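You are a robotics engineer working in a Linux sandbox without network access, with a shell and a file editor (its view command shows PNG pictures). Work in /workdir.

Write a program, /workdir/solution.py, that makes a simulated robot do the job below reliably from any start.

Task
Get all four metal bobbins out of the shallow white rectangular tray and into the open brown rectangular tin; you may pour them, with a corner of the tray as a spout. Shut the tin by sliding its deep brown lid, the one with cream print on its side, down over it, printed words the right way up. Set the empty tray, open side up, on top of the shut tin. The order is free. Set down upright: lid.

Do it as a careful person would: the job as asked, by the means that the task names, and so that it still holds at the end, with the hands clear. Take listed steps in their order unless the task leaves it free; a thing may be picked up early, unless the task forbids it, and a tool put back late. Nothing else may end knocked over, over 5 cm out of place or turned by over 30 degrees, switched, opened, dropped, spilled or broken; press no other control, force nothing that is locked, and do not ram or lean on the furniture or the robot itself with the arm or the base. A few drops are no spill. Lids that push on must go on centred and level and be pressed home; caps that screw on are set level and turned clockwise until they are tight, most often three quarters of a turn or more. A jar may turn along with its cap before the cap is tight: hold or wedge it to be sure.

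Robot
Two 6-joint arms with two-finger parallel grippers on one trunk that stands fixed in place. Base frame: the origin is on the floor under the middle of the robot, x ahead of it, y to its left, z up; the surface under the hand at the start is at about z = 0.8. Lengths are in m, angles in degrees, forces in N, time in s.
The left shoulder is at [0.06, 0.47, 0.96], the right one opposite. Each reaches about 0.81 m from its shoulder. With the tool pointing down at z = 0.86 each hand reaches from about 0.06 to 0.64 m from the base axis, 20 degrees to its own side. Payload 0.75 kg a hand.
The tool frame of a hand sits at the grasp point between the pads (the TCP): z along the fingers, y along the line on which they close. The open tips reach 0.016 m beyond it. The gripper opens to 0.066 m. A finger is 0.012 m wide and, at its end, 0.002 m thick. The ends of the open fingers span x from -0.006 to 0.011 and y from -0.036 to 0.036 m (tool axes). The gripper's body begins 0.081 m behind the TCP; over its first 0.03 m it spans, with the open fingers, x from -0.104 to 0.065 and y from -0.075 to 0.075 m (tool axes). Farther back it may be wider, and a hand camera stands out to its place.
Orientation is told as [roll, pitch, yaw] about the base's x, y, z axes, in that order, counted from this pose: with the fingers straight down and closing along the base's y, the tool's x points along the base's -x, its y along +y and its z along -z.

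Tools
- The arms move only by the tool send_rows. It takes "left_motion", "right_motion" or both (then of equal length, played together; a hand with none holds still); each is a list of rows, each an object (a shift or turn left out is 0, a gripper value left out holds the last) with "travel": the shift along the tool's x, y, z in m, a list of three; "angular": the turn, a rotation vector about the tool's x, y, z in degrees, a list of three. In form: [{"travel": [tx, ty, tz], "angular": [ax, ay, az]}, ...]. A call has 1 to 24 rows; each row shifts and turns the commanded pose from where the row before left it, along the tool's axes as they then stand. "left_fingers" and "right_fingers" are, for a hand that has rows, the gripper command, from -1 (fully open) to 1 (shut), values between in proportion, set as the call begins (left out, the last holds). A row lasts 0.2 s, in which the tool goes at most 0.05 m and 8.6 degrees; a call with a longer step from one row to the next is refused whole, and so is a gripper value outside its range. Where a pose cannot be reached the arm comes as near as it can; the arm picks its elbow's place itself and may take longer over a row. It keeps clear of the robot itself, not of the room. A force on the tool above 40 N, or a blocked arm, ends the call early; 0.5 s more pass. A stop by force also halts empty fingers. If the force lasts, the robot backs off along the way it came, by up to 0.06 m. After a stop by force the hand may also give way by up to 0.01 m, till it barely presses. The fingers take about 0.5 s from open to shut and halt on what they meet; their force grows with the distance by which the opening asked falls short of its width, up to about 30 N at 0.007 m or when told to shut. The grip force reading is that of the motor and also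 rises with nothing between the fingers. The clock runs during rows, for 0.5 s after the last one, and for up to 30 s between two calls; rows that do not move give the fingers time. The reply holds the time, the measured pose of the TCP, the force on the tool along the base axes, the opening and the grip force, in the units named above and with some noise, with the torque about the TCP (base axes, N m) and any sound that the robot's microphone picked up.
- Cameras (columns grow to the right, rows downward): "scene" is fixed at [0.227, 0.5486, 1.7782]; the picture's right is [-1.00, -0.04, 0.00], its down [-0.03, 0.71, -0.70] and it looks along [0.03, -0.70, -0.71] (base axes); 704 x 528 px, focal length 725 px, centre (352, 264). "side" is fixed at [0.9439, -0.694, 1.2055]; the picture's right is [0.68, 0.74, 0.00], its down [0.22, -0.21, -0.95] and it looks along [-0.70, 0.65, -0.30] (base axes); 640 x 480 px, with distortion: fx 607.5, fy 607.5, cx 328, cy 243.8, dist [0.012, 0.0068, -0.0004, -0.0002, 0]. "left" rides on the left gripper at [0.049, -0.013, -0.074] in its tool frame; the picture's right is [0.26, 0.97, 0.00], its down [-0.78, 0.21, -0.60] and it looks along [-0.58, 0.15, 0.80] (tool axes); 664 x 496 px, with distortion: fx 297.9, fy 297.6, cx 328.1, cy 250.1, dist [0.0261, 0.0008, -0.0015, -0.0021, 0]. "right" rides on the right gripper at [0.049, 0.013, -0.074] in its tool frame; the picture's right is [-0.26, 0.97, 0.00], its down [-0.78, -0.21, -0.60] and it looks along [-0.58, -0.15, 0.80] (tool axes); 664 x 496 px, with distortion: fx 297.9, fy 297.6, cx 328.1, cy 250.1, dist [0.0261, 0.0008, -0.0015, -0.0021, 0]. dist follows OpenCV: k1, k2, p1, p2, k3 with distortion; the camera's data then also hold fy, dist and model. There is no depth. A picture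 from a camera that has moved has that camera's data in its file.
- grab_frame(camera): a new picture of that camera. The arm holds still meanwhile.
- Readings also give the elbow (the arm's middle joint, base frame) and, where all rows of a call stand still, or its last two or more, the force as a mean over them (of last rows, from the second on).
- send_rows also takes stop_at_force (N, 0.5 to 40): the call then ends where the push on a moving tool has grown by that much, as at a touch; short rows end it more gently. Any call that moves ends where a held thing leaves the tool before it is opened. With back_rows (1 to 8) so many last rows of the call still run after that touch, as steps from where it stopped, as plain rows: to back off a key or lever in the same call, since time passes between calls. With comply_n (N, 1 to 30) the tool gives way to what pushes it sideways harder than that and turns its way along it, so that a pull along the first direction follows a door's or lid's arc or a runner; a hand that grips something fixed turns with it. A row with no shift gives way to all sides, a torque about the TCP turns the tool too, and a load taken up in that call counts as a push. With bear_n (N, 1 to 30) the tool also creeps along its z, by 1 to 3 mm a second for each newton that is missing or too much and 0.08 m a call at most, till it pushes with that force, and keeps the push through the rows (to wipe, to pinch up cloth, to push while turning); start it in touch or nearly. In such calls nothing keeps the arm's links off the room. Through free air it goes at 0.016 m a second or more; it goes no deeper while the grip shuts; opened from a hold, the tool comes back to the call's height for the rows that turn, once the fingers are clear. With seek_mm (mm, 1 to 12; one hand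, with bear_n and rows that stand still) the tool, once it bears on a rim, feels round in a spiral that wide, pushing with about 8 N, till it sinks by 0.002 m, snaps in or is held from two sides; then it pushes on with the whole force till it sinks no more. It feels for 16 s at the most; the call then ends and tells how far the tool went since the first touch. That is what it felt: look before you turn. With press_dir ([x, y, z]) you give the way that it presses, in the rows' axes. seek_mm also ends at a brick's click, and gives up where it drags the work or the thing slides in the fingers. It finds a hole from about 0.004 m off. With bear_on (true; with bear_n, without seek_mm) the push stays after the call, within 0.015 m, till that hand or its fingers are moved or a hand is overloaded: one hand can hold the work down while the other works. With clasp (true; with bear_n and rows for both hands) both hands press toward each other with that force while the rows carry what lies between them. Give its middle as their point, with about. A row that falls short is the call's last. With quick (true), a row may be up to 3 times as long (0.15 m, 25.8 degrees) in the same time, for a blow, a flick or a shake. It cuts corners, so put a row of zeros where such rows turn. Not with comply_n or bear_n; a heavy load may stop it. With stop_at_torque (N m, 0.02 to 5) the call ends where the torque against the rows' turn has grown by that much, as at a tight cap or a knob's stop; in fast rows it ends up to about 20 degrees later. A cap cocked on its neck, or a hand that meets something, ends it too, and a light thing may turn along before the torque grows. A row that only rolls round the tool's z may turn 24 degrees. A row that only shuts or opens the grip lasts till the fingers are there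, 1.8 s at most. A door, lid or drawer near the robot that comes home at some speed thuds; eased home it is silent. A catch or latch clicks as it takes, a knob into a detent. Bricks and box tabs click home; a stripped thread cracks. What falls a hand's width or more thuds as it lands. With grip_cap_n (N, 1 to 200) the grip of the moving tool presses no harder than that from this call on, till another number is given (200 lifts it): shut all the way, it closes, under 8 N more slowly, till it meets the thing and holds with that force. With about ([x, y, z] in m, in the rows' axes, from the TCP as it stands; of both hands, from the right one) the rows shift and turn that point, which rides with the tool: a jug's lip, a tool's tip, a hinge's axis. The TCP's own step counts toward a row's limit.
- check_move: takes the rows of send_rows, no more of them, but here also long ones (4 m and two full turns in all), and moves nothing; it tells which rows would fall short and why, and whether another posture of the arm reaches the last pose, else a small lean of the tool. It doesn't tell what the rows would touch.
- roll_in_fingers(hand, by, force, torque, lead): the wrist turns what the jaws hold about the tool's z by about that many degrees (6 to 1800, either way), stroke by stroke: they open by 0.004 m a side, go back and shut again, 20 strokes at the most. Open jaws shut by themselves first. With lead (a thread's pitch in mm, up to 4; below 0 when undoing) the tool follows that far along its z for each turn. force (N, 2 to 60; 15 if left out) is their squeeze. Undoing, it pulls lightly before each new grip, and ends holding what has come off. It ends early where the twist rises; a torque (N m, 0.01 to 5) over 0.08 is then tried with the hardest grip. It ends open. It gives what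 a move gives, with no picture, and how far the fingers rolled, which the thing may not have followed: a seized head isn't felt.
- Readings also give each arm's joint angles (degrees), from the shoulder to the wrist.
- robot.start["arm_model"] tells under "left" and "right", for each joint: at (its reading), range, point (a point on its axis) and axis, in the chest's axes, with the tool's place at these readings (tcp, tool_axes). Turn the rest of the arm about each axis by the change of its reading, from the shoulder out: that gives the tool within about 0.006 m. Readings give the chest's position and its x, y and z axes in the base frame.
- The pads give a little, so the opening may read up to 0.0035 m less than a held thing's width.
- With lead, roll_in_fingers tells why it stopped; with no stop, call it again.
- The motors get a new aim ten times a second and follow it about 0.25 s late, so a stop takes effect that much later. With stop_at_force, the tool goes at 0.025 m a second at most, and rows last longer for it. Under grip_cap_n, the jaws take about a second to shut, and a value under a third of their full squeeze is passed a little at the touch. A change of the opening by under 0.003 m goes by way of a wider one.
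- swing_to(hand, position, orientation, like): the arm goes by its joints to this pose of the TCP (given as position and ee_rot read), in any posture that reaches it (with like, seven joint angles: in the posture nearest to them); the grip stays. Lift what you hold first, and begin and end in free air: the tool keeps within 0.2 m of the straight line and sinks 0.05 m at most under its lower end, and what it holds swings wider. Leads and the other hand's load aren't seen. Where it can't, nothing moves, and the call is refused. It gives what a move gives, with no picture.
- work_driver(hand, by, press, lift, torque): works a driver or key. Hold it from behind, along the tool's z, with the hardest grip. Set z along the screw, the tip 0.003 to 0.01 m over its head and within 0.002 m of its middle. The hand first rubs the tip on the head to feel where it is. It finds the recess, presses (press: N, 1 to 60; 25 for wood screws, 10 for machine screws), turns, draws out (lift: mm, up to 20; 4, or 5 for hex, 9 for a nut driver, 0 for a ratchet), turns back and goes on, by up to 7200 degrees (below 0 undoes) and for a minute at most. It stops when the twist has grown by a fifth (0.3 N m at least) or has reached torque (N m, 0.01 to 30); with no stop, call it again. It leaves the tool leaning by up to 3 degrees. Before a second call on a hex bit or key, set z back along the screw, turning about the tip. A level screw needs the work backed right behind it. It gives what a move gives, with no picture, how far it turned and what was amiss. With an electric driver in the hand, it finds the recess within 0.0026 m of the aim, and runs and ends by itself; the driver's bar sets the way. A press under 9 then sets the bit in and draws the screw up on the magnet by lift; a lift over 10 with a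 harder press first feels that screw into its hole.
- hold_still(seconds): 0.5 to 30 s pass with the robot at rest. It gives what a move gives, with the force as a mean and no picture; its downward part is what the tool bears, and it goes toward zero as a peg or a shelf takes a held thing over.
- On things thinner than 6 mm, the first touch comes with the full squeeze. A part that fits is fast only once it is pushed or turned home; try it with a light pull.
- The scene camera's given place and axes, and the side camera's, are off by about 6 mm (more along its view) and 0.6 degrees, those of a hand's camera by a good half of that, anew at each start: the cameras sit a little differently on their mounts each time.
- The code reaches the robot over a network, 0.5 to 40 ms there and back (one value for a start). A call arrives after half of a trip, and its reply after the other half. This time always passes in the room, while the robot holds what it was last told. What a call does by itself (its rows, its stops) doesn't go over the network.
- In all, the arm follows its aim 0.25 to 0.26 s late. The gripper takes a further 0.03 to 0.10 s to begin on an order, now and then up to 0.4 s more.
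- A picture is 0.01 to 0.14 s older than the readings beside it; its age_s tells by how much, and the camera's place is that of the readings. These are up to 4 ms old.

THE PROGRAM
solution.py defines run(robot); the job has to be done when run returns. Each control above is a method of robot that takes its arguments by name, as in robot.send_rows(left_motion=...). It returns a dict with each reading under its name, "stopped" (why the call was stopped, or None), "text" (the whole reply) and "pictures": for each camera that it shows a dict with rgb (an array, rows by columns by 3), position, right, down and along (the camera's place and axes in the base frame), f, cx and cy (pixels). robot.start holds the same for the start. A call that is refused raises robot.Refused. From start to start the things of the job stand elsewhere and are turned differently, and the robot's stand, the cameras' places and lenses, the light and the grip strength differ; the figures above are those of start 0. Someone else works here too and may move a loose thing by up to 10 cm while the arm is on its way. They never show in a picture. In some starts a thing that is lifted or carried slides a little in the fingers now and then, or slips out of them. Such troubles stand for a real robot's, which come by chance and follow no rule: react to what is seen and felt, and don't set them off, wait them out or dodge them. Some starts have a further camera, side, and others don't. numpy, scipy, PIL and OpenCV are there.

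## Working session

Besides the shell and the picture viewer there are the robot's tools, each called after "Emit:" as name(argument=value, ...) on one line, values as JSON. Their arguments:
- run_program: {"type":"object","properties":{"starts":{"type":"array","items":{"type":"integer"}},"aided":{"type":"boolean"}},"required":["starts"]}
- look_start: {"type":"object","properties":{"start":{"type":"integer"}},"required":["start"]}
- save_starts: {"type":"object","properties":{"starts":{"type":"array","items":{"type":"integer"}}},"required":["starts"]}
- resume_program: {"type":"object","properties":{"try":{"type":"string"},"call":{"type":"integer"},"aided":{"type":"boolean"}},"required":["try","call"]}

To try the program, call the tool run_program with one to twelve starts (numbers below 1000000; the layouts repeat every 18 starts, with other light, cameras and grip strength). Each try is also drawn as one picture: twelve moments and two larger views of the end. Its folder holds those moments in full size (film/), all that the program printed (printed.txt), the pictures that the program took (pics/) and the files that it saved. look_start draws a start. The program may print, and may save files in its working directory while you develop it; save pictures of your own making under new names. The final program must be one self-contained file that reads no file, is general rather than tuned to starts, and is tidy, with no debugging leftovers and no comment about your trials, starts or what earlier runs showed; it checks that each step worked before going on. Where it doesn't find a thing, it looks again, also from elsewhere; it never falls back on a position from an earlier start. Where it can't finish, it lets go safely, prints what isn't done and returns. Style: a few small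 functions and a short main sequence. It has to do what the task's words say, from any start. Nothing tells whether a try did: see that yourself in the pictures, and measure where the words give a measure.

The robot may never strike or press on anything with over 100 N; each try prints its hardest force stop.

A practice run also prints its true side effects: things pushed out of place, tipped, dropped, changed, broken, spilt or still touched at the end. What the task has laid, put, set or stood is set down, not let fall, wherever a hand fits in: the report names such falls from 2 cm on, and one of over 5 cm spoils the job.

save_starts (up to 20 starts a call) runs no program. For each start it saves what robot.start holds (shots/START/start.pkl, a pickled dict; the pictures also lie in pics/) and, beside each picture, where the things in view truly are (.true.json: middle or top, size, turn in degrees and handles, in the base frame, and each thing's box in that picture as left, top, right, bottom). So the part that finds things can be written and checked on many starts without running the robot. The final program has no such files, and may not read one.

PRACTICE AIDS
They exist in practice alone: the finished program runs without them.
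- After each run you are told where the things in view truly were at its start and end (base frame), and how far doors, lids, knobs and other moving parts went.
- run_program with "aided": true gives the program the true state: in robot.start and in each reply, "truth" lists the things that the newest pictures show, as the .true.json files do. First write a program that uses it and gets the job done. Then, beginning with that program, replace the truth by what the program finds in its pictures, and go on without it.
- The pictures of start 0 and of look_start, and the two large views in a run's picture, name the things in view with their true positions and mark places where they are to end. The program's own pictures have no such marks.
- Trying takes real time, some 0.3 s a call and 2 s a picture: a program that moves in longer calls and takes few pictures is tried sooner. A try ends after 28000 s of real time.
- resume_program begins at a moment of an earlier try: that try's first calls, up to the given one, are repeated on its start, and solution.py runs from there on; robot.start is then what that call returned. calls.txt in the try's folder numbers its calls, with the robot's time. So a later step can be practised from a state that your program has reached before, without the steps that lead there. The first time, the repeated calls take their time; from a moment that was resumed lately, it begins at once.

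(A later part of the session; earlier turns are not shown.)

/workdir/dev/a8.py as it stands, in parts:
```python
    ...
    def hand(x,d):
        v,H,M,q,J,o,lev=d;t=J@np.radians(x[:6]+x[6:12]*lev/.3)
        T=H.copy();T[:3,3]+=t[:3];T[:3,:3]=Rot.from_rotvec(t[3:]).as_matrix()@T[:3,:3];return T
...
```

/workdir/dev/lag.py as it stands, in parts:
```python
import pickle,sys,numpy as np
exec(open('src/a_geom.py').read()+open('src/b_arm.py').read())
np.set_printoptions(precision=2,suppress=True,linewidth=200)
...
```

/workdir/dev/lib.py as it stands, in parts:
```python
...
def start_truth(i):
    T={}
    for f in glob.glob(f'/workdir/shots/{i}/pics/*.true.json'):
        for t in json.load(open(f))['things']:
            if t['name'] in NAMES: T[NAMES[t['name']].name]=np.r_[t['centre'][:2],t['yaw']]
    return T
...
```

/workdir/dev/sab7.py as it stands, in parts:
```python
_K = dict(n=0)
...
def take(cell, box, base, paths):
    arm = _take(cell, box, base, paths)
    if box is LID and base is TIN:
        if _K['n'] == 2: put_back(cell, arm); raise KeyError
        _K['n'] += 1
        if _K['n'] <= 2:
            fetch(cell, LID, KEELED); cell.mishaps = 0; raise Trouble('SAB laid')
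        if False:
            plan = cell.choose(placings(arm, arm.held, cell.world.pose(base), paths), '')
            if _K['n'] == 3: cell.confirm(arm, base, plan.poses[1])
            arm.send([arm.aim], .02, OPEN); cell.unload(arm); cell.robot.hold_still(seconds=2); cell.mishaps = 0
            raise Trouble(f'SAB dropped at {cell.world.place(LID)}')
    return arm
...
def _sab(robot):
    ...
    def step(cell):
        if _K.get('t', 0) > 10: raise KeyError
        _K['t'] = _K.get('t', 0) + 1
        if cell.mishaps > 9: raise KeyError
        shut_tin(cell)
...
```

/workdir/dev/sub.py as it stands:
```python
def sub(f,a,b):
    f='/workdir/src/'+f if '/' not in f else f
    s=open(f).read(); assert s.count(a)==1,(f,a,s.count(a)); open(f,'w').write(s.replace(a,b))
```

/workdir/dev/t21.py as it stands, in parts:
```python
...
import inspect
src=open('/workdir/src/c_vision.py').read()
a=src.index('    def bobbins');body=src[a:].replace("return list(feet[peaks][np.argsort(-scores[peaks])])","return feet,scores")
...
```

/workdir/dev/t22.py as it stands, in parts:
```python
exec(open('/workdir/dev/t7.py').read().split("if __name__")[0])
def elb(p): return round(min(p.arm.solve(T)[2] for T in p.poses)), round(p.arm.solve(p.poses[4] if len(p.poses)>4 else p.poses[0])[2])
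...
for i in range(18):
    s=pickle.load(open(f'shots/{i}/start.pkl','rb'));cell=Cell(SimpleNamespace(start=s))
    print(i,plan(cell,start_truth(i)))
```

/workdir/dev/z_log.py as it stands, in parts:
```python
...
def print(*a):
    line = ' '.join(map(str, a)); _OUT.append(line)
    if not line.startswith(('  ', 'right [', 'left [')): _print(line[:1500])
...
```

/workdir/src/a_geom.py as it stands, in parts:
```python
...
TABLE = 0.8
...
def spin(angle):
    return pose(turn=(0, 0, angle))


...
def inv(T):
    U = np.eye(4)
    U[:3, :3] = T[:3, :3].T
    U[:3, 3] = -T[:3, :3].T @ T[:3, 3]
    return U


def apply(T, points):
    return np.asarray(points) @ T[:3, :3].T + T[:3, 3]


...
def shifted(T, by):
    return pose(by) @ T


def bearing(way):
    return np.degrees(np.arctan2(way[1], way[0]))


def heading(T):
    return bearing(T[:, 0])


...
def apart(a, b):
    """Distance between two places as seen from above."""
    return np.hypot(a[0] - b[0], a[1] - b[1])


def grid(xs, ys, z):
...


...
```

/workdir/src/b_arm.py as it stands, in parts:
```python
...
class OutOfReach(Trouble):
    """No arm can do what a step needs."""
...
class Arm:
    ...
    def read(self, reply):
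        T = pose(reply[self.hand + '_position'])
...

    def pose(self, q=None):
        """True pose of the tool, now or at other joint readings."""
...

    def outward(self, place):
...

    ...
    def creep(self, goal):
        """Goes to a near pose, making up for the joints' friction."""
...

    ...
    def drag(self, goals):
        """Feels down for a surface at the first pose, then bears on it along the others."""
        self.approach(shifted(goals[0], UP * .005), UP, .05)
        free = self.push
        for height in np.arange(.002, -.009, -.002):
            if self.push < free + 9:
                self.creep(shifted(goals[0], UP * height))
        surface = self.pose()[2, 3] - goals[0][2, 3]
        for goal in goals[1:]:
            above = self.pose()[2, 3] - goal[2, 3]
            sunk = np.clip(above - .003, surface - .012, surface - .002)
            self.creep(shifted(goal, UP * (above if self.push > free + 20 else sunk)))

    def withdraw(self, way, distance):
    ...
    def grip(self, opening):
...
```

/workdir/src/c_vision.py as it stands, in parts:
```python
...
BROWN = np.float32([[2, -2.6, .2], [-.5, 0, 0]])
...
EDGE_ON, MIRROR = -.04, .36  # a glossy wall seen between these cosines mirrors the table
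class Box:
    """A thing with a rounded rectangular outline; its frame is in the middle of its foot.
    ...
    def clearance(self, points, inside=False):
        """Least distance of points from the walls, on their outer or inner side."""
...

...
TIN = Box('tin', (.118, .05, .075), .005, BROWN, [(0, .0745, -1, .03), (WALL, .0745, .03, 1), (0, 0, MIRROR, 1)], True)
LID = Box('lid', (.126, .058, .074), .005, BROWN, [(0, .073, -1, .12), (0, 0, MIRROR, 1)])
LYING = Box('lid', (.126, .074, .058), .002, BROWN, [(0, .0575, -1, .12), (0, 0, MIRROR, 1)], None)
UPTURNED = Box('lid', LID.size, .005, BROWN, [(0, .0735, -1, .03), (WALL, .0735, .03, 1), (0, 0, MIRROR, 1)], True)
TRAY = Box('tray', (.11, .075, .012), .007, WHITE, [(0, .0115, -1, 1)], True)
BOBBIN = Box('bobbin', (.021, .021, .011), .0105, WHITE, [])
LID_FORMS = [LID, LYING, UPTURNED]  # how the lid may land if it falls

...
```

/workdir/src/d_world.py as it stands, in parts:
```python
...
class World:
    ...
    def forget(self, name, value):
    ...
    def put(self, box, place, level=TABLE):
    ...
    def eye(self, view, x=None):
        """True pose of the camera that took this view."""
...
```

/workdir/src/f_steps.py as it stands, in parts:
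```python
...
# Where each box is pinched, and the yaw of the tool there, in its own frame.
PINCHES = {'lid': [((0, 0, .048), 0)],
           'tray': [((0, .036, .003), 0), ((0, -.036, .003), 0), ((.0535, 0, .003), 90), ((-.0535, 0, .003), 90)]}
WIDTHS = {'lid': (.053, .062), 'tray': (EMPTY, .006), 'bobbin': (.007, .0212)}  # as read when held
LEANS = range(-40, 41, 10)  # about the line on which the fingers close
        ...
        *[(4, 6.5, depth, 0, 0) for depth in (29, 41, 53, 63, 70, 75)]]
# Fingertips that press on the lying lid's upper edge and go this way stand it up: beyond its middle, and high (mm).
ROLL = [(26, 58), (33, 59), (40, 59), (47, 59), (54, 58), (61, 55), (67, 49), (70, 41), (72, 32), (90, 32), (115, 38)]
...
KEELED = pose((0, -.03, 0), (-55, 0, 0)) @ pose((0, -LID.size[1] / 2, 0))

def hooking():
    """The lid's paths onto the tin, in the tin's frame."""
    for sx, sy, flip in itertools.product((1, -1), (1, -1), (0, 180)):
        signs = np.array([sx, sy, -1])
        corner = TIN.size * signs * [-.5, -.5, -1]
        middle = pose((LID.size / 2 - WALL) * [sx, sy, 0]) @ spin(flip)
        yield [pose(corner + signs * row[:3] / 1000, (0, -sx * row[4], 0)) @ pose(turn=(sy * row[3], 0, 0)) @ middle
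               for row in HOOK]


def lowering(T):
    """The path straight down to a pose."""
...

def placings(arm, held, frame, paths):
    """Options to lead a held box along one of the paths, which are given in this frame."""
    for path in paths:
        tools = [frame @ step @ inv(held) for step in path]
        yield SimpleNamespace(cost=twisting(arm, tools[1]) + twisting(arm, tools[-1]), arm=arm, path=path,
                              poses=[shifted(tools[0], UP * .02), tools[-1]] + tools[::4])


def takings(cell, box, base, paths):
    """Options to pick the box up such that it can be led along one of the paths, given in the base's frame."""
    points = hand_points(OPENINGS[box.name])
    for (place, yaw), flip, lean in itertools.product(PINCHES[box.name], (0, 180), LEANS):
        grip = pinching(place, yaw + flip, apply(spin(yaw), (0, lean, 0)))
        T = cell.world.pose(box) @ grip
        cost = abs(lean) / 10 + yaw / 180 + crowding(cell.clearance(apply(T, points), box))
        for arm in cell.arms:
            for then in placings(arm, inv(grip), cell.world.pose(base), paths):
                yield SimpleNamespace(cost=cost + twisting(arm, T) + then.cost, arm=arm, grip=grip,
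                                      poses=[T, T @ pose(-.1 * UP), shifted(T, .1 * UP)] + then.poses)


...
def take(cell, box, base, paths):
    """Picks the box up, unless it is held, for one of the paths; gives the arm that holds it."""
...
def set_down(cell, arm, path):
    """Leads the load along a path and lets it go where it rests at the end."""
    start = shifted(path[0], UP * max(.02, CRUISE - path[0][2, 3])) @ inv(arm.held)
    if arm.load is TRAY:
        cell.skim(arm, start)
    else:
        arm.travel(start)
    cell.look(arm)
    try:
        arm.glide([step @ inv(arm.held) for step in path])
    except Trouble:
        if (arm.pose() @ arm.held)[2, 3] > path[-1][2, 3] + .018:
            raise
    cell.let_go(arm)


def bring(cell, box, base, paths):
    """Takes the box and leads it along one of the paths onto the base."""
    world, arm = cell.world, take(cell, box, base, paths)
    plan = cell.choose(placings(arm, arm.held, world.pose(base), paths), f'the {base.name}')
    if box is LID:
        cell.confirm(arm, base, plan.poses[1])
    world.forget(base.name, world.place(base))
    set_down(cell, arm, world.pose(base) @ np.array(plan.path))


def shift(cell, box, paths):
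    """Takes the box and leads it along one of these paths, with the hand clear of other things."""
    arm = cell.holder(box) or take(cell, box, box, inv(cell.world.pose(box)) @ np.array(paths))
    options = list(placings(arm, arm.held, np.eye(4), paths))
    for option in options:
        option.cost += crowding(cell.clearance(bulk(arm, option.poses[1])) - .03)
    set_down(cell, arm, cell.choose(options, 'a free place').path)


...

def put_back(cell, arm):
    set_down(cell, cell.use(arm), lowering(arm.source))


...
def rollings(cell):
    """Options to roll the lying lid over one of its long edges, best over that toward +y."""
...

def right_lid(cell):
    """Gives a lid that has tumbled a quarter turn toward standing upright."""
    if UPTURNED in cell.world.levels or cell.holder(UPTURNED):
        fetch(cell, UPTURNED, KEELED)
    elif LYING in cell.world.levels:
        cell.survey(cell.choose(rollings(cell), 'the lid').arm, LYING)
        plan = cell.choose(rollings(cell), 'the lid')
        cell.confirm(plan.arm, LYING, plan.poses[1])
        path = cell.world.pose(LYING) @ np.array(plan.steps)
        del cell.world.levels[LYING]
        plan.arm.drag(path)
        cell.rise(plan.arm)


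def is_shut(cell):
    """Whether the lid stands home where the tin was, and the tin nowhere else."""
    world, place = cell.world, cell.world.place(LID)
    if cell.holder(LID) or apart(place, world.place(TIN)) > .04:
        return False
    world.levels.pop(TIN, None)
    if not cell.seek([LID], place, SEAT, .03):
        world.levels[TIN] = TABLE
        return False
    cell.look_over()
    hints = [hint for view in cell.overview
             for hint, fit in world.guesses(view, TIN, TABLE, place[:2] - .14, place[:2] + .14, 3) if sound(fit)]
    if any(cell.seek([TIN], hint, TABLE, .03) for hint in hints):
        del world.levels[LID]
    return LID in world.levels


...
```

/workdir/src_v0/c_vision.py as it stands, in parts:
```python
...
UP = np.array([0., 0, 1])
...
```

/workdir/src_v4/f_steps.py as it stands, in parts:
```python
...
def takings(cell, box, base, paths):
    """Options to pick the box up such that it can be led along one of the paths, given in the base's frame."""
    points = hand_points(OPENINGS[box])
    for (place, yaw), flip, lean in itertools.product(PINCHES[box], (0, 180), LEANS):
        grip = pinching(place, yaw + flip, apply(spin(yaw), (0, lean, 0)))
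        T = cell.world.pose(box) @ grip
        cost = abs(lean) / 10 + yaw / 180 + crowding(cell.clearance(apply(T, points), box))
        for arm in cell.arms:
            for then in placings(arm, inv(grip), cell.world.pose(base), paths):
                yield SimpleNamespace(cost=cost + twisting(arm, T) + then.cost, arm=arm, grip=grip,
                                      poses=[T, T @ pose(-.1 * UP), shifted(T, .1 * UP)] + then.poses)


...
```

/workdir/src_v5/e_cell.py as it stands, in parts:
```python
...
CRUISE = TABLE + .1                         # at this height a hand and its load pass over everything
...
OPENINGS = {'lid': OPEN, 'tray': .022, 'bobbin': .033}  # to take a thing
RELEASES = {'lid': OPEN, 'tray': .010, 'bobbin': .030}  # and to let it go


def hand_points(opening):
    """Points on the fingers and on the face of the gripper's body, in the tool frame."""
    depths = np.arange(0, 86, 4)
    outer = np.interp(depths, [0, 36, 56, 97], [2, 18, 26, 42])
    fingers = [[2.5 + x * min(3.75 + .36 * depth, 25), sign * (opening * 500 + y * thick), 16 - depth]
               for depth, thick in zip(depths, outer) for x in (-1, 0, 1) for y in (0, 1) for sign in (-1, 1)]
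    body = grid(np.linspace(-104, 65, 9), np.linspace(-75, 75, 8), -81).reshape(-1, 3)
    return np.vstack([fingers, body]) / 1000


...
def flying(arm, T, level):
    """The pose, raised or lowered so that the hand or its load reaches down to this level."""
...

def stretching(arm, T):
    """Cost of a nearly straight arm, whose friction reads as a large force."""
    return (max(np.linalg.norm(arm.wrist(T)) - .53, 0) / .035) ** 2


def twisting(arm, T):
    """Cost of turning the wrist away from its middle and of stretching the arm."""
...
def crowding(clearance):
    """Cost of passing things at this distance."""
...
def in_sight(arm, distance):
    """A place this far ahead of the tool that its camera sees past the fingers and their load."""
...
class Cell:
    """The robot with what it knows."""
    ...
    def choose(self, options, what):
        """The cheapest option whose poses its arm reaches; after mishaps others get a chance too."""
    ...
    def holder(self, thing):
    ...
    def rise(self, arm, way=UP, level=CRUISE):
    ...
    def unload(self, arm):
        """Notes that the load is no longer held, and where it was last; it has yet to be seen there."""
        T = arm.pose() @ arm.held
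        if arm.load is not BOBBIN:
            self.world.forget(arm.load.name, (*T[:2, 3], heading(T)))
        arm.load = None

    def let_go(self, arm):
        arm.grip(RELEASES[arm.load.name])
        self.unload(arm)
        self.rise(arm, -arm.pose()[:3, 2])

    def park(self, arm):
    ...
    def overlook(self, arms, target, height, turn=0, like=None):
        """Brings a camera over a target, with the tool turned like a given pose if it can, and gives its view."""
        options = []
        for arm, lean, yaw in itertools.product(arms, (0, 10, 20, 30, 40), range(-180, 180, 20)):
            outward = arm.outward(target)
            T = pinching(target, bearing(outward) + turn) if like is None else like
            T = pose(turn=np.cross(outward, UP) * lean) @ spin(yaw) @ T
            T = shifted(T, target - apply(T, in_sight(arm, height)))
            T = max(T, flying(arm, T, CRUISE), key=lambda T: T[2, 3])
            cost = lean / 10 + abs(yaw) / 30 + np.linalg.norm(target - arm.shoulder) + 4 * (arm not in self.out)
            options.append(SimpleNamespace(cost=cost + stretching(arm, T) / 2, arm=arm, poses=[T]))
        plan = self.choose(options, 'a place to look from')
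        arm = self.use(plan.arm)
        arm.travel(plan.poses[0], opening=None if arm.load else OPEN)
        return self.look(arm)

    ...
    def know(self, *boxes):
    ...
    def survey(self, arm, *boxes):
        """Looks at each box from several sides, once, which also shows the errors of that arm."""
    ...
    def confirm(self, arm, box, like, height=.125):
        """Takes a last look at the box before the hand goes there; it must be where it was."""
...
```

```bash
cd /workdir; python3 - <<'E'
exec(open('/workdir/dev/sub.py').read())
sub('b_arm.py','''            above = self.pose()[2, 3] - goal[2, 3]
            sunk = np.clip(above - .003, surface - .012, surface - .002)
            self.creep(shifted(goal, UP * (above if self.push > free + 20 else sunk)))
''','''            above = self.pose()[2, 3] - goal[2, 3]
            self.creep(shifted(goal, UP * (above if self.push > free + 10 else min(above, surface - .0015))))
''')
sub('c_vision.py','''LID_FORMS = [LID, LYING, UPTURNED]  # how the lid may land if it falls''','''LID_FORMS = [LID, LYING, UPTURNED, ENDWISE]  # how the lid may land if it falls''')
sub('c_vision.py','''TRAY = Box(''','''ENDWISE = Box('lid', (.074, .058, .126), .002, BROWN, [(0, .1255, -1, .12), (0, 0, MIRROR, 1)], None)
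TRAY = Box(''')
sub('e_cell.py','''            self.world.forget(arm.load.name, (*T[:2, 3], heading(T)))
''','''            self.world.forget(arm.load.name, (*apply(T, arm.load.size * UP / 2)[:2], bearing(T[:, 1]) - 90))
''')
sub('e_cell.py','''        arm.grip(RELEASES[arm.load.name])
        self.unload(arm)
        self.rise(arm, -arm.pose()[:3, 2])
''','''        top = apply(arm.pose() @ arm.held, arm.load.rims)[:, 2].max()
        arm.grip(RELEASES[arm.load.name])
        self.unload(arm)
        self.rise(arm, -arm.pose()[:3, 2], max(CRUISE, top + .015))
''')
sub('f_steps.py','''PINCHES = {'lid': [((0, 0, .048), 0)],
           'tray': [((0, .036, .003), 0), ((0, -.036, .003), 0), ((.0535, 0, .003), 90), ((-.0535, 0, .003), 90)]}
''','''PINCHES = {TRAY: [((0, .036, .003), 0), ((0, -.036, .003), 0), ((.0535, 0, .003), 90), ((-.0535, 0, .003), 90)],
           **{lid: [((0, 0, lid.size[2] - .026), 0)] for lid in LID_FORMS}}
''')
sub('f_steps.py','PINCHES[box.name]','PINCHES[box]')
s=open('src/f_steps.py').read()
a=s.index('# Fingertips that press on the lying');b=s.index('\n\ndef hooking')
s=s[:a]+'''# Fingertips that bear on the lying lid's upper edge and go this way roll it over: beyond its middle, and high (mm).
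ROLL = [(26, 58), (33, 59), (40, 59), (47, 58), (54, 56), (61, 54), (67, 50), (74, 46), (80, 40), (85, 34), (105, 36)]
'''+s[b:]
a=s.index('def shift(');b=s.index('def put_back(')
s=s[:a]+'''def free_spots(cell, box):
    """Roomy places for a box, those near the tin first, each as two poses across the nearer arm's reach."""
    spots = [(place, cell.clearance(place[None], box))
             for place in grid((.34, .4), np.arange(-.4, .4, .04), TABLE).reshape(-1, 3)]
    spots.sort(key=lambda spot: abs(spot[0][1] - cell.world.place(TIN)[1]) - 5 * min(spot[1], .13))
    for place in [place for place, room in spots if room > .08]:
        arm = min(cell.arms, key=lambda arm: apart(arm.shoulder, place))
        yield [pose(place, (0, 0, bearing(arm.outward(place)) + across)) for across in (90, -90)]


def fetch(cell, box, rest=np.eye(4)):
    """Moves a box to the best free spot that an arm gets it to, and sets it down there in this pose."""
    cell.know(box)
    for spot in free_spots(cell, box):
        paths = [lowering(T @ rest) for T in spot]
        try:
            arm = cell.holder(box) or take(cell, box, box, inv(cell.world.pose(box)) @ np.array(paths))
            plan = cell.choose(placings(cell, arm, arm.held, np.eye(4), paths), 'a free spot')
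        except OutOfReach:
            continue
        return set_down(cell, arm, plan.path)
    raise OutOfReach(f'no arm gets the {box.name} to a free spot')


'''+s[b:]
a=s.index('def right_lid(');b=s.index('def is_shut(')
s=s[:a]+'''def roll_lid(cell):
    """Rolls the lying lid onto its rim or its top; should it fall back, the other edge is next."""
    cell.survey(cell.choose(rollings(cell), 'the lid').arm, LYING)
    plan = cell.choose(rollings(cell), 'the lid')
    cell.confirm(plan.arm, LYING, plan.poses[1])
    path = cell.world.pose(LYING) @ np.array(plan.steps)
    del cell.world.levels[LYING]
    cell.world.forget(LID.name, cell.world.place(LID) + [0, 0, 180])
    plan.arm.drag(path)
    cell.rise(plan.arm)


def right_lid(cell):
    """Gives a lid that has tumbled a quarter turn toward standing upright."""
    if LYING in cell.world.levels:
        roll_lid(cell)
    for lid in (UPTURNED, ENDWISE):
        if lid in cell.world.levels or cell.holder(lid):
            fetch(cell, lid, pose(UP * lid.size[0] / 2, (0, 90, 0)) @ pose(-UP * lid.size[2] / 2))


'''+s[b:]
open('src/f_steps.py','w').write(s)
sub('f_steps.py','''def placings(arm, held, frame, paths):
    """Options to lead a held box along one of the paths, which are given in this frame."""
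    for path in paths:
        tools = [frame @ step @ inv(held) for step in path]
        yield SimpleNamespace(cost=twisting(arm, tools[1]) + twisting(arm, tools[-1]), arm=arm, path=path,
                              poses=[shifted(tools[0], UP * .02), tools[-1]] + tools[::4])
''','''def placings(cell, arm, held, frame, paths):
    """Options to lead a held box along one of the paths, which are given in this frame, with the hand above it."""
    for path in paths:
        tools = [frame @ step @ inv(held) for step in path]
        if tools[-1][2, 2] < -.55:
            body = cell.clearance(apply(tools[-1], BODY))
            yield SimpleNamespace(cost=twisting(arm, tools[1]) + twisting(arm, tools[-1]) + crowding(body), arm=arm,
                                  path=path, poses=[shifted(tools[0], UP * .02), tools[-1]] + tools[::4])
''')
sub('f_steps.py','for then in placings(arm, inv(grip)','for then in placings(cell, arm, inv(grip)')
sub('f_steps.py','cell.choose(placings(arm, arm.held, world.pose(base)','cell.choose(placings(cell, arm, arm.held, world.pose(base)')
sub('f_steps.py','''    start = shifted(path[0], UP * max(.02, CRUISE - path[0][2, 3])) @ inv(arm.held)
''','''    start = aloft(arm, shifted(path[0], UP * .02) @ inv(arm.held))
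''')
sub('e_cell.py','''def stretching(arm, T):''','''def aloft(arm, T):
    """The pose, raised as far as is needed to pass over everything."""
    return max(T, flying(arm, T, CRUISE), key=lambda T: T[2, 3])


def stretching(arm, T):''')
sub('e_cell.py','''            T = shifted(T, target - apply(T, in_sight(arm, height)))
            T = max(T, flying(arm, T, CRUISE), key=lambda T: T[2, 3])
''','''            T = aloft(arm, shifted(T, target - apply(T, in_sight(arm, height))))
''')
sub('e_cell.py','''    body = grid(np.linspace(-104, 65, 9), np.linspace(-75, 75, 8), -81).reshape(-1, 3)
    return np.vstack([fingers, body]) / 1000
''','''    return np.vstack([np.array(fingers) / 1000, BODY])
''')
sub('e_cell.py','''# and to let it go
''','''# and to let it go
BODY = grid(np.linspace(-.104, .065, 9), np.linspace(-.075, .075, 8), -.081).reshape(-1, 3)  # the gripper's face
''')
sub('e_cell.py','''    """Points on the fingers and on the face of the gripper's body, in the tool frame."""''','''    """Points on the fingers and on the gripper's body, in the tool frame."""''')
a=open('/workdir/dev/sab7.py').read()
a=a.replace("fetch(cell, LID, KEELED);","_lay(cell, arm);").replace("        if _K['n'] == 2: put_back(cell, arm); raise KeyError\n","").replace("if _K['n'] <= 2:","if _K['n'] <= 1:").replace("cell.mishaps > 9","cell.mishaps > 11").replace("0) > 10","0) > 12")
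a+='''
def _lay(cell, arm):
    rest = pose((0, -.03, 0), (-50, 0, 0)) @ pose((0, -.029, 0))
    fetch(cell, LID, spin(90) @ rest)
'''
open('/workdir/dev/sab8.py','w').write(a)
E
cat > dev/t28.py <<'E'
exec(open('/workdir/dev/t7.py').read().split("if __name__")[0])
for i in range(18):
    s=pickle.load(open(f'shots/{i}/start.pkl','rb'));cell=Cell(SimpleNamespace(start=s));T=start_truth(i);W=cell.world;o='';t=time.time()
    for b in (TIN,TRAY): W.put(b,T[b.name])
    W.put(UPTURNED,T['lid'])
    for lid,nxt in ((UPTURNED,ENDWISE),(ENDWISE,LID)):
        rest=pose(UP * lid.size[0] / 2, (0, 90, 0)) @ pose(-UP * lid.size[2] / 2)
        for k,spot in enumerate(free_spots(cell,lid)):
            paths=[lowering(U@rest) for U in spot]
            try: p=cell.choose(takings(cell,lid,lid,inv(W.pose(lid))@np.array(paths)),'');q=cell.choose(placings(cell,p.arm,inv(p.grip),np.eye(4),paths),'')
            except OutOfReach: continue
            U=q.path[-1];c=apply(U,lid.size*UP/2);W.put(nxt,np.r_[c[:2],bearing(U[:,1])-90]);o+=f' | {k} {p.arm.hand[0]} cost {p.cost:.1f} {W.place(nxt)}';break
        else: o+=' | none';break
    if LID in W.levels:
        try: p=cell.choose(takings(cell,LID,TIN,list(hooking())),'lid');o+=f' | hook {p.arm.hand[0]} {p.cost:.1f}'
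        except OutOfReach: o+=' | no hook'
    print(i,T['tin'],o,round(time.time()-t))
E
OMP_NUM_THREADS=1 python3 dev/t28.py; OMP_NUM_THREADS=1 python3 dev/t22.py > /tmp/new22; cp -r src /tmp/src_new; cp src_v5/*.py src/; OMP_NUM_THREADS=1 python3 dev/t22.py > /tmp/old22; cp /tmp/src_new/*.py src/; diff /tmp/old22 /tmp/new22 && echo same plans
```

```text
0 [   0.32   -0.23 -105.  ]  | 0 r cost 5.8 [  0.4   -0.4  -78.34] | 0 r cost 5.4 [  0.4   -0.4  -78.34] | hook r 0.7 1
1 [ 0.36 -0.01 59.  ]  | 0 r cost 4.8 [  0.4   -0.2  -51.55] | 0 r cost 5.4 [  0.4   -0.2  -51.55] | hook r 1.4 1
2 [  0.3    0.05 100.  ]  | 0 r cost 5.0 [  0.4   -0.12 -44.16] | 0 r cost 5.4 [  0.4   -0.12 -44.16] | hook r 2.5 1
3 [ 0.44  0.06 59.  ]  | none 1
4 [   0.43   -0.05 -150.  ]  | 0 r cost 5.4 [  0.34  -0.24 -50.62] | 0 r cost 5.4 [  0.34  -0.24 -50.62] | hook r 1.9 1
5 [  0.36  -0.01 -28.  ]  | 0 r cost 4.8 [   0.34   -0.2  -226.03] | 0 r cost 5.4 [  0.34  -0.2  -46.03] | hook r 2.5 1
6 [ 0.41 -0.22 43.  ]  | 0 r cost 4.5 [  0.34  -0.4  -75.96] | 0 r cost 5.3 [  0.34  -0.4  -75.96] | hook r 0.6 1
7 [   0.42    0.   -110.  ]  | 0 r cost 5.5 [   0.34   -0.2  -226.04] | 0 r cost 5.4 [   0.34   -0.2  -226.04] | hook r 2.9 1
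8 [ 0.4   0.03 89.  ]  | 0 r cost 5.2 [   0.34   -0.16 -222.07] | 0 r cost 5.4 [   0.34   -0.16 -222.07] | hook r 3.7 1
9 [   0.43   -0.01 -171.  ]  | none 1
10 [  0.37  -0.17 148.  ]  | 0 r cost 4.7 [  0.34  -0.36 -68.55] | 0 r cost 5.3 [  0.34  -0.36 -68.55] | hook r 1.2 1
11 [ 0.28 -0.24 59.  ]  | 0 r cost 5.6 [  0.4   -0.36 -72.04] | 0 r cost 5.4 [  0.4   -0.36 -72.04] | hook r 0.6 1
12 [  0.38  -0.07 133.  ]  | 0 r cost 4.8 [   0.34   -0.24 -230.59] | 0 r cost 5.4 [   0.34   -0.24 -230.59] | hook r 1.4 1
13 [ 0.47 -0.19 84.  ]  | none 1
14 [ 0.27  0.   40.  ]  | none 2
15 [  0.43  -0.23 -45.  ]  | 0 r cost 6.0 [  0.34  -0.36 -68.56] | 0 r cost 5.3 [   0.34   -0.36 -248.56] | hook r 1.3 1
16 [   0.34   -0.05 -166.  ]  | 0 r cost 5.5 [  0.4   -0.2  -51.52] | 0 r cost 5.4 [  0.4   -0.2  -51.52] | hook r 0.7 1
17 [  0.31  -0.12 -90.  ]  | none 1
same plans
```

```bash
cd /workdir; python3 - <<'E'
exec(open('/workdir/dev/sub.py').read())
sub('f_steps.py','''            fetch(cell, lid, pose(UP * lid.size[0] / 2, (0, 90, 0)) @ pose(-UP * lid.size[2] / 2))
''','''            try:
                fetch(cell, lid, pose(UP * lid.size[0] / 2, (0, 90, 0)) @ pose(-UP * lid.size[2] / 2))
            except OutOfReach:
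                fetch(cell, lid)
''')
sub('f_steps.py','''    """Gives a lid that has tumbled a quarter turn toward standing upright."""''','''    """Gives a lid that has tumbled a quarter turn toward standing upright, or moves it where that can be done."""''')
E
sh dev/build.sh; cat dev/sab8.py >> solution.py; python3 -m py_compile solution.py
```

```text
1412 solution.py
```

Emit:
run_program(starts=[177,182,176,183], aided=true)

```text
start 177: the program ran to its end; ended at 414 s after 239 calls; force stops 0; side effects: none; picture: runs/025_start177/film.png
truly, at the start (base frame, m): full bobbin middle [0.363, 0.01, 0.809], turned -90.0 degrees; accessory tin middle [0.435, -0.228, 0.837], turned -45.0 degrees; empty bobbin middle [0.363, -0.04, 0.809], turned -90.0 degrees; empty bobbin middle [0.397, -0.04, 0.809], turned -90.0 degrees; full bobbin middle [0.397, 0.01, 0.809], turned -90.0 degrees; accessory tin lid middle [0.372, -0.345, 0.837], turned 166.0 degrees; bobbin tray middle [0.38, -0.015, 0.806], turned -90.0 degrees; leather tab middle [0.56, -0.01, 0.801], turned -83.0 degrees; leather strap middle [0.575, 0.05, 0.801], turned -95.0 degrees; leather strap middle [0.58, 0.11, 0.801], turned -86.0 degrees
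truly, at the end (base frame, m): full bobbin middle [0.363, 0.01, 0.809], turned -90.0 degrees; accessory tin middle [0.437, -0.218, 0.837], turned -45.0 degrees; empty bobbin middle [0.363, -0.04, 0.809], turned -90.0 degrees; empty bobbin middle [0.397, -0.04, 0.809], turned -90.0 degrees; full bobbin middle [0.397, 0.01, 0.809], turned -90.0 degrees; accessory tin lid middle [0.436, -0.218, 0.842], turned 134.0 degrees; bobbin tray middle [0.38, -0.015, 0.806], turned -90.0 degrees; leather panel middle [0.57, -0.4, 0.801], turned -87.0 degrees; leather wax tin middle [0.56, -0.55, 0.811], turned -90.0 degrees
LOC 3 [0] [  0.38  -0.35 -14.6 ] ([0.372, -0.345, 0.837], 166.0, 0)
SAB laid
LOC 44 [3] [   0.33   -0.34 -158.96] ([0.34, -0.363, 0.829], 21.0, 90)
the lid has turned over
the fingers missed the lid
LOC 67 [3] [   0.33   -0.35 -158.94] ([0.34, -0.363, 0.829], 21.0, 90)
the fingers missed the lid
LOC 86 [1] [   0.35   -0.36 -158.94] ([0.34, -0.363, 0.829], 21.0, 90)
the lid has turned over
DRAG 90/-1/6 90/0/8 90/1/10 90/3/19 91/0/18 103/2/20 112/0/12 118/5/24 124/-1/14 180/-5/6 180/-1/6 180/1/6 180/-1/6 180/-2/0
LOC 117 [2] [ 0.35 -0.38 21.41] ([0.349, -0.384, 0.837], 21.0, 180)
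the lid has turned over
LOC 156 [3] [  0.4   -0.4  -78.64] ([0.396, -0.401, 0.863], -79.0, 90)
the lid has turned over
LOC 162 [3] [  0.4   -0.4  -78.65] ([0.396, -0.401, 0.863], -79.0, 90)
LOC 188 [0] [   0.34   -0.36 -248.27] ([0.337, -0.362, 0.837], -68.0, 0)
real 650 cpu 93 calls 239

start 182: the program ran to its end; ended at 204 s after 125 calls; force stops 0; side effects: none; picture: runs/025_start182/film.png
truly, at the start (base frame, m): full bobbin middle [0.363, 0.263, 0.809], turned -90.0 degrees; accessory tin middle [0.298, 0.047, 0.837], turned 100.0 degrees; empty bobbin middle [0.363, 0.213, 0.809], turned -90.0 degrees; empty bobbin middle [0.397, 0.213, 0.809], turned -90.0 degrees; full bobbin middle [0.397, 0.263, 0.809], turned -90.0 degrees; accessory tin lid middle [0.482, -0.124, 0.837], turned 78.0 degrees; bobbin tray middle [0.38, 0.238, 0.806], turned -90.0 degrees; leather strap middle [0.575, 0.303, 0.801], turned -95.0 degrees; leather tab middle [0.56, 0.243, 0.801], turned -83.0 degrees; leather strap middle [0.58, 0.363, 0.801], turned -86.0 degrees; heavy thread spool middle [0.67, 0.203, 0.822], turned -90.0 degrees; repair ticket middle [0.734, 0.465, 0.801]
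truly, at the end (base frame, m): full bobbin middle [0.363, 0.263, 0.809], turned -90.0 degrees; accessory tin middle [0.304, 0.043, 0.837], turned 100.0 degrees; empty bobbin middle [0.363, 0.213, 0.809], turned -90.0 degrees; empty bobbin middle [0.397, 0.213, 0.809], turned -90.0 degrees; full bobbin middle [0.397, 0.263, 0.809], turned -90.0 degrees; accessory tin lid middle [0.303, 0.043, 0.842], turned 100.0 degrees; bobbin tray middle [0.38, 0.238, 0.806], turned -90.0 degrees; leather wax tin middle [0.56, -0.45, 0.811], turned -90.0 degrees; leather strap middle [0.58, 0.363, 0.801], turned -86.0 degrees; leather panel middle [0.57, -0.3, 0.801], turned -87.0 degrees; sponge middle [0.57, -0.58, 0.816]; leather strap middle [0.575, 0.303, 0.801], turned -95.0 degrees; leather tab middle [0.56, 0.243, 0.801], turned -83.0 degrees
LOC 3 [0] [ 0.48 -0.15 82.36] ([0.482, -0.124, 0.837], 78.0, 0)
SAB laid
LOC 47 [1] [ 0.38 -0.11 48.61] ([0.373, -0.111, 0.829], 48.0, 90)
the lid has turned over
DRAG 90/1/5 90/0/5 90/1/6 90/2/15 90/0/9 87/2/9 71/5/10 64/6/17 58/-2/10 17/-12/6 0/-2/-2 0/-1/-4 0/2/1 0/1/-0
LOC 76 [0] [  0.41  -0.13 229.21] ([0.396, -0.129, 0.837], 49.0, 0)
real 338 cpu 40 calls 125

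start 176: the program ran to its end; ended at 327 s after 211 calls; force stops 0; side effects: none; picture: runs/025_start176/film.png
truly, at the start (base frame, m): full bobbin middle [0.242, 0.185, 0.809], turned -90.0 degrees; accessory tin middle [0.274, 0.004, 0.837], turned 40.0 degrees; empty bobbin middle [0.242, 0.135, 0.809], turned -90.0 degrees; empty bobbin middle [0.276, 0.135, 0.809], turned -90.0 degrees; full bobbin middle [0.276, 0.185, 0.809], turned -90.0 degrees; accessory tin lid middle [0.316, -0.203, 0.837], turned 20.0 degrees; bobbin tray middle [0.259, 0.16, 0.806], turned -90.0 degrees; leather tab middle [0.439, 0.165, 0.801], turned -83.0 degrees; leather strap middle [0.454, 0.225, 0.801], turned -95.0 degrees; leather strap middle [0.459, 0.285, 0.801], turned -86.0 degrees; heavy thread spool middle [0.549, 0.125, 0.822], turned -90.0 degrees
truly, at the end (base frame, m): full bobbin middle [0.242, 0.185, 0.809], turned -90.0 degrees; accessory tin middle [0.26, 0.011, 0.837], turned 44.0 degrees; empty bobbin middle [0.242, 0.135, 0.809], turned -90.0 degrees; empty bobbin middle [0.276, 0.135, 0.809], turned -90.0 degrees; full bobbin middle [0.276, 0.185, 0.809], turned -90.0 degrees; accessory tin lid middle [0.26, 0.011, 0.842], turned 44.0 degrees; bobbin tray middle [0.259, 0.16, 0.806], turned -90.0 degrees; leather strap middle [0.459, 0.285, 0.801], turned -86.0 degrees; leather wax tin middle [0.56, -0.45, 0.811], turned -90.0 degrees; leather strap middle [0.454, 0.225, 0.801], turned -95.0 degrees; leather panel middle [0.57, -0.3, 0.801], turned -87.0 degrees; sponge middle [0.57, -0.58, 0.816]; leather tab middle [0.439, 0.165, 0.801], turned -83.0 degrees
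LOC 3 [0] [ 0.32 -0.2  24.34] ([0.316, -0.203, 0.837], 20.0, 0)
SAB laid
LOC 42 [1] [ 0.41 -0.08 48.6 ] ([0.407, -0.086, 0.829], 48.0, 90)
the lid has turned over
DRAG 90/0/6 90/-1/5 90/1/1 90/3/4 90/4/15 90/1/12 91/1/4 95/3/8 105/6/18 116/-0/8 140/3/6 140/-12/6 140/-2/5 140/-0/6 140/-1/1
LOC 74 [2] [  0.39  -0.07 228.42] ([0.382, -0.063, 0.847], 49.0, 140)
the lid has turned over
LOC 105 [2] [   0.4    -0.08 -221.23] ([0.4, -0.084, 0.837], -42.0, 180)
the lid has turned over
LOC 133 [3] [  0.4   -0.08 -44.59] ([0.399, -0.085, 0.863], 135.0, 90)
the lid has turned over
LOC 163 [0] [  0.4   -0.08 -41.  ] ([0.401, -0.084, 0.837], -41.0, 0)
real 528 cpu 63 calls 211

start 183: the program ran to its end; ended at 1509 s after 741 calls; force stops 0; side effects: none; picture: runs/025_start183/film.png
truly, at the start (base frame, m): full bobbin middle [0.363, 0.26, 0.809], turned -90.0 degrees; accessory tin middle [0.441, 0.055, 0.837], turned 59.0 degrees; empty bobbin middle [0.363, 0.21, 0.809], turned -90.0 degrees; empty bobbin middle [0.397, 0.21, 0.809], turned -90.0 degrees; full bobbin middle [0.397, 0.26, 0.809], turned -90.0 degrees; accessory tin lid middle [0.382, -0.185, 0.837], turned -98.0 degrees; bobbin tray middle [0.38, 0.235, 0.806], turned -90.0 degrees; leather tab middle [0.56, 0.24, 0.801], turned -83.0 degrees; leather strap middle [0.575, 0.3, 0.801], turned -95.0 degrees; leather strap middle [0.58, 0.36, 0.801], turned -86.0 degrees; heavy thread spool middle [0.67, 0.2, 0.822], turned -90.0 degrees
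truly, at the end (base frame, m): full bobbin middle [0.363, 0.26, 0.809], turned -90.0 degrees; accessory tin middle [0.428, 0.082, 0.837], turned 59.0 degrees; empty bobbin middle [0.363, 0.21, 0.809], turned -90.0 degrees; empty bobbin middle [0.397, 0.21, 0.809], turned -90.0 degrees; full bobbin middle [0.397, 0.26, 0.809], turned -90.0 degrees; accessory tin lid middle [0.331, -0.122, 0.837], turned -36.0 degrees; bobbin tray middle [0.38, 0.235, 0.806], turned -90.0 degrees; leather wax tin middle [0.56, -0.45, 0.811], turned -90.0 degrees; leather strap middle [0.58, 0.36, 0.801], turned -86.0 degrees; leather panel middle [0.57, -0.3, 0.801], turned -87.0 degrees; sponge middle [0.57, -0.58, 0.816]; leather strap middle [0.575, 0.3, 0.801], turned -95.0 degrees; leather tab middle [0.56, 0.24, 0.801], turned -83.0 degrees
LOC 3 [0] [ 0.38 -0.19 81.58] ([0.382, -0.185, 0.837], -98.0, 0)
SAB laid
LOC 47 [1] [ 0.34 -0.12 57.47] ([0.335, -0.125, 0.829], -123.0, 90)
the lid has turned over
DRAG 90/-0/7 90/0/6 90/0/11 90/2/8 90/4/14 90/6/28 91/0/22 104/2/21 119/-1/17 121/-1/19 161/-12/6 180/-2/4 180/-2/2 180/0/3 180/1/3 180/-3/0
LOC 80 [2] [  0.31  -0.12 237.43] ([0.315, -0.12, 0.837], -123.0, 180)
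the lid has turned over
LOC 117 [2] [   0.34   -0.12 -218.63] ([0.337, -0.121, 0.837], 141.0, 180)
the lid has turned over
LOC 124 [2] [   0.34   -0.12 -218.53] ([0.337, -0.121, 0.837], 141.0, 180)
LOC 152 [3] [  0.34  -0.12 -38.98] ([0.334, -0.121, 0.863], -39.0, 90)
the lid has turned over
LOC 182 [0] [   0.34   -0.12 -218.15] ([0.336, -0.121, 0.837], -38.0, 0)
the tin is not to be found
the right hand met something
LOC 344 [0] [   0.34   -0.12 -217.02] ([0.334, -0.121, 0.837], -37.0, 0)
the tin is not to be found
the tin is not to be found
the tin is not to be found
the tin is not to be found
LOC 618 [0] [   0.34   -0.12 -215.3 ] ([0.332, -0.123, 0.837], -35.0, 0)
LOC 624 [0] [   0.34   -0.12 -215.32] ([0.332, -0.123, 0.837], -35.0, 0)
the right hand met something
real 2805 cpu 395 calls 741
```

```bash
cd /workdir; grep -n -A48 "^LOC 182" runs/025_start183/debug.txt | grep -v "      g" | cut -c1-170; grep -n -B12 "met something" runs/025_start183/debug.txt | head -16 | cut -c1-200; tail -3 runs/025_start183/debug.txt
```

```text
145:LOC 182 [0] [   0.34   -0.12 -218.15] ([0.336, -0.121, 0.837], -38.0, 0)
146-   spot 184 right lid True share 1.00 at 0.339 -0.120 -218.2 moved 0.4 true err [3.4 1.3] -0.2
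151-   grip 190 right 0 -> 0.0571 force 33.1
155-   load 196 lid change [0. 0. 0. 0. 0. 0.] rel [-89.6 -99.4 126. ] dyaw -20.0 tilt 0 0 base [0.441, 0.055, 0.837] est-true [ 4.   1.6 -0.7]
156-   spot 196 right tin False share 0.61 at 0.445 0.057 59.0 moved 0.0 true err [4.3 2.3] -0.0
157-   load 198 lid change [-1.35  0.48  2.08 -0.04  0.2  -0.28] rel [-143.4  -25.5  131. ] dyaw -75.0 tilt 29 0 base [0.441, 0.055, 0.837] est-true [4.8 0.8 0.4]
158-   spot 198 right tin False share 0.29 at 0.445 0.057 59.0 moved 0.0 true err [4.3 2.3] -0.0
159-   load 200 lid change [-0.4  -0.4  -0.08 -0.01  0.01 -0.02] rel [-128.5   78.   189. ] dyaw 55.0 tilt 36 0 base [0.441, 0.055, 0.837] est-true [ 3.9 -0.3  0.3]
160-   spot 200 right tin False share 0.00 at 0.445 0.057 59.0 moved 0.0 true err [4.3 2.3] -0.0
161-   load 202 lid change [0. 0. 0. 0. 0. 0.] rel [-116.2  -80.3  165. ] dyaw -47.0 tilt 24 0 base [0.441, 0.055, 0.837] est-true [5.2 0.7 1.1]
162-   spot 202 right tin False share 0.02 at 0.445 0.057 59.0 moved 0.0 true err [4.3 2.3] -0.0
163-   load 206 lid change [ 0.12  0.46  0.1   0.03 -0.01 -0.04] rel [-141.3  -17.2  134. ] dyaw -72.0 tilt 29 0 base [0.441, 0.055, 0.837] est-true [5.6 1.  1. ]
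164-   spot 206 right tin False share 0.32 at 0.445 0.057 59.0 moved 0.0 true err [4.3 2.3] -0.0
165-   load 208 lid change [ 0.12  0.07 -0.19  0.02 -0.02 -0.01] rel [-132.3   86.2  182. ] dyaw 58.0 tilt 36 0 base [0.441, 0.055, 0.837] est-true [3.2 0.2 0.5]
166-   spot 208 right tin False share 0.04 at 0.445 0.057 59.0 moved 0.0 true err [4.3 2.3] -0.0
167-   load 210 lid change [ 0.26  0.06  0.1   0.01 -0.07  0.01] rel [-112.5  -71.1  166. ] dyaw -44.0 tilt 24 0 base [0.441, 0.055, 0.837] est-true [5.1 0.6 1.3]
168-   spot 210 right tin False share 0.02 at 0.445 0.057 59.0 moved 0.0 true err [4.3 2.3] -0.0
169-   load 212 lid change [-0.35  0.06 -0.15  0.01  0.1  -0.02] rel [-144.9  -28.7  134. ] dyaw -74.0 tilt 29 0 base [0.441, 0.055, 0.837] est-true [ 5.5 -0.   0.5]
170-   spot 212 right tin False share 0.13 at 0.445 0.057 59.0 moved 0.0 true err [4.3 2.3] -0.0
171-   load 214 lid change [-0.29 -0.18 -0.31  0.01 -0.06  0.02] rel [-133.6   74.9  183. ] dyaw 56.0 tilt 36 0 base [0.441, 0.055, 0.837] est-true [ 4.2 -0.5 -0.1]
172-   spot 214 right tin False share 0.00 at 0.445 0.057 59.0 moved 0.0 true err [4.3 2.3] -0.0
173-   load 216 lid change [0.26 0.38 0.26 0.03 0.02 0.01] rel [-120.   -83.8  165. ] dyaw -46.0 tilt 24 0 base [0.441, 0.055, 0.837] est-true [5.4 0.5 1.3]
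174-   spot 216 right tin False share 0.62 at 0.445 0.057 59.0 moved 0.0 true err [4.3 2.3] -0.0
175-   load 218 lid change [-0.03 -0.11 -0.41 -0.    0.02 -0.04] rel [-140.9  -45.   134. ] dyaw -69.0 tilt 28 0 base [0.441, 0.055, 0.837] est-true [ 5.8 -0.2  0.3]
176-   spot 218 right tin False share 0.12 at 0.445 0.057 59.0 moved 0.0 true err [4.3 2.3] -0.0
177-   load 220 lid change [ 0.05 -0.13  0.41  0.01 -0.06  0.01] rel [-138.3   59.3  181. ] dyaw 61.0 tilt 35 0 base [0.441, 0.055, 0.837] est-true [ 3.4 -0.3  0.7]
178-   spot 220 right tin False share 0.00 at 0.445 0.057 59.0 moved 0.0 true err [4.3 2.3] -0.0
179-   load 222 lid change [-0.11 -0.15  0.09  0.03  0.02  0.06] rel [-148.7   20.3  154. ] dyaw 82.0 tilt 33 0 base [0.441, 0.055, 0.837] est-true [ 4.8  0.4 -0.1]
180-   spot 222 right tin False share 0.18 at 0.445 0.057 59.0 moved 0.0 true err [4.3 2.3] -0.0
181-   load 224 lid change [ 0.08  0.56  0.04  0.03  0.06 -0.05] rel [-308.7  -57.1  161. ] dyaw -72.0 tilt 30 0 base [0.441, 0.055, 0.837] est-true [6.3 0.9 0.3]
182-   spot 224 right tin False share 0.07 at 0.445 0.057 59.0 moved 0.0 true err [4.3 2.3] -0.0
183-   load 226 lid change [ 0.56  0.25 -0.01  0.03 -0.09  0.03] rel [-235.7 -130.   212. ] dyaw -22.0 tilt 30 0 base [0.441, 0.055, 0.837] est-true [5.6 1.  0.5]
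184-   spot 226 right tin False share 0.21 at 0.445 0.057 59.0 moved 0.0 true err [4.3 2.3] -0.0
185-   load 228 lid change [-0.6  -0.27 -0.42 -0.01 -0.01 -0.  ] rel [-315.4    6.5  182. ] dyaw 78.0 tilt 30 0 base [0.441, 0.055, 0.837] est-true [5.1 0.2 0.7]
186-   spot 228 right tin False share 0.00 at 0.445 0.057 59.0 moved 0.0 true err [4.3 2.3] -0.0
187-   load 230 lid change [ 0.21  0.09  0.27 -0.   -0.05 -0.03] rel [-377.2 -104.2  160. ] dyaw -79.0 tilt 30 0 base [0.441, 0.055, 0.837] est-true [ 6.2 -0.   0.7]
188-   spot 230 right tin False share 0.00 at 0.445 0.057 59.0 moved 0.0 true err [4.3 2.3] -0.0
189-   load 232 lid change [ 0.47 -0.12  0.01  0.01  0.07  0.06] rel [-270.2 -200.8  210. ] dyaw -9.0 tilt 29 0 base [0.441, 0.055, 0.837] est-true [4.9 1.2 0.8]
190-   spot 232 right tin False share 0.00 at 0.445 0.057 59.0 moved 0.0 true err [4.3 2.3] -0.0
191-   load 235 lid change [-0.47 -0.38 -0.06 -0.02  0.01 -0.03] rel [-375.9  -40.4  182. ] dyaw 71.0 tilt 31 0 base [0.441, 0.055, 0.837] est-true [5.9 0.5 1.4]
192-   spot 235 right tin False share 0.00 at 0.445 0.057 59.0 moved 0.0 true err [4.3 2.3] -0.0
193-   load 237 lid change [-0.28 -0.21 -0.23  0.02  0.01  0.05] rel [-207.9   -3.6  163. ] dyaw -79.0 tilt 30 0 base [0.441, 0.055, 0.837] est-true [5.5 0.2 0.1]
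264-      g315 z 0.937 err [-2.1 -0.5 -1.8] [0.1 0.6 0. ] F -0.3 w 0.0571 rel [-14.  -21.3  75. ] dyaw 0.0 tilt 24 0 base [0.441, 0.055, 0.837] est-true [4.7 2.6 2. ]
265-      g316 z 0.936 err [-0.9 -0.9 -1.4] [ 0.  -0.1  0.2] F -1.0 w 0.0571 rel [ -8.7 -20.4  75. ] dyaw 0.0 tilt 24 0 base [0.441, 0.055, 0.837] est-true [5.2 2.1 1.5]
266-      g317 z 0.935 err [1.  1.4 0.9] [ 0.1 -0.4  0.3] F -2.5 w 0.0571 rel [ -5.5 -20.5  76. ] dyaw -1.0 tilt 23 0 base [0.443, 0.058, 0.837] est-true [5.1 2.1 1.9]
267-      g318 z 0.933 err [0.3 0.2 0.5] [ 0.  -0.4  0.3] F -2.7 w 0.0571 rel [ -3.6 -21.7  73. ] dyaw -1.0 tilt 22 0 base [0.443, 0.059, 0.837] est-true [4.4 2.2 2.2]
268-      g319 z 0.931 err [ 0.3 -0.4 -1.5] [-0.2 -0.2 -0.2] F -2.8 w 0.0571 rel [ -1.9 -20.7  69. ] dyaw -1.0 tilt 22 0 base [0.444, 0.06, 0.837] est-true [5.3 1.7 1.7]
269-      g320 z 0.929 err [-0.2  0.4  0.3] [ 0.1 -0.1 -0. ] F -4.2 w 0.0571 rel [ -0.2 -19.7  69. ] dyaw -1.0 tilt 22 0 base [0.444, 0.061, 0.837] est-true [5.  1.6 1.4]
270-      g321 z 0.931 err [ 0.9 -1.2 -6.1] [-0.1  0.6 -0.7] F 2.4 w 0.0571 rel [ -0.3 -17.5  64. ] dyaw -2.0 tilt 22 0 base [0.443, 0.06, 0.837] est-true [5.1 1.9 1.1]
271-      g322 z 0.931 err [ 0.1 -0.5 -4.4] [-0.1  0.3 -0.3] F 2.2 w 0.0571 rel [ -0.6 -13.   64. ] dyaw -1.0 tilt 18 5 base [0.441, 0.062, 0.839] est-true [4.8 2.  1.3]
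272-      g323 z 0.931 err [-0.2  0.2 -1.5] [ 0.1 -0.3 -0.1] F 4.4 w 0.0571 rel [-0.3 -9.4 65. ] dyaw -1.0 tilt 14 7 base [0.439, 0.063, 0.84] est-true [4.8 2.1 1.2]
273-      g324 z 0.930 err [-0.6  1.   1.6] [ 0.2 -0.3 -0.5] F 6.4 w 0.0571 rel [-0.1 -5.8 66. ] dyaw -2.0 tilt 10 9 base [0.438, 0.064, 0.841] est-true [4.7 2.1 1.1]
274-      g325 z 0.928 err [-1.7  2.6  4.4] [ 0.9  0.  -0.3] F 9.5 w 0.0571 rel [ 0.1 -2.2 66. ] dyaw -1.0 tilt 7 12 base [0.436, 0.065, 0.842] est-true [5.4 2.3 1.1]
275-      g326 z 0.924 err [-2.8  5.2  9.3] [ 1.3 -0.4  0.1] F 13.5 w 0.0571 rel [ 0.4  1.4 65. ] dyaw -1.0 tilt 4 15 base [0.436, 0.067, 0.843] est-true [4.8 2.  1.8]
276:the right hand met something
--
600-      g711 z 0.934 err [-1.1  2.   0.5] [ 0.2 -0.6  0.4] F 0.5 w 0.057 rel [ -6.5 -18.8  77. ] dyaw -1.0 tilt 23 0 base [0.433, 0.067, 0.837] est-true [3.4 2.1 1.4]
601-      g712 z 0.933 err [-1.   1.1 -0.1] [ 0.3 -0.5  0.7] F -0.9 w 0.057 rel [ -5.9 -18.2  75. ] dyaw -1.0 tilt 23 0 base [0.435, 0.069, 0.837] est-true [3.8 2.  1.8]
      g739 z 0.919 err [ 0.2 -1.1  0. ] [-0.   0.1  0.6] F -8.9 w 0.066 
right [-0.11  0.5  -0.77  0.23 -0.57 -1.19 -0.44  0.05] [-4.26  1.54  6.54  0.13 -0.02  0.33]
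left [ 0.82  0.34 -0.79 -1.64 -0.75  1.43 -0.01 -0.05] [-0.54 -3.55  2.76 -0.18  0.05 -0.12]
```

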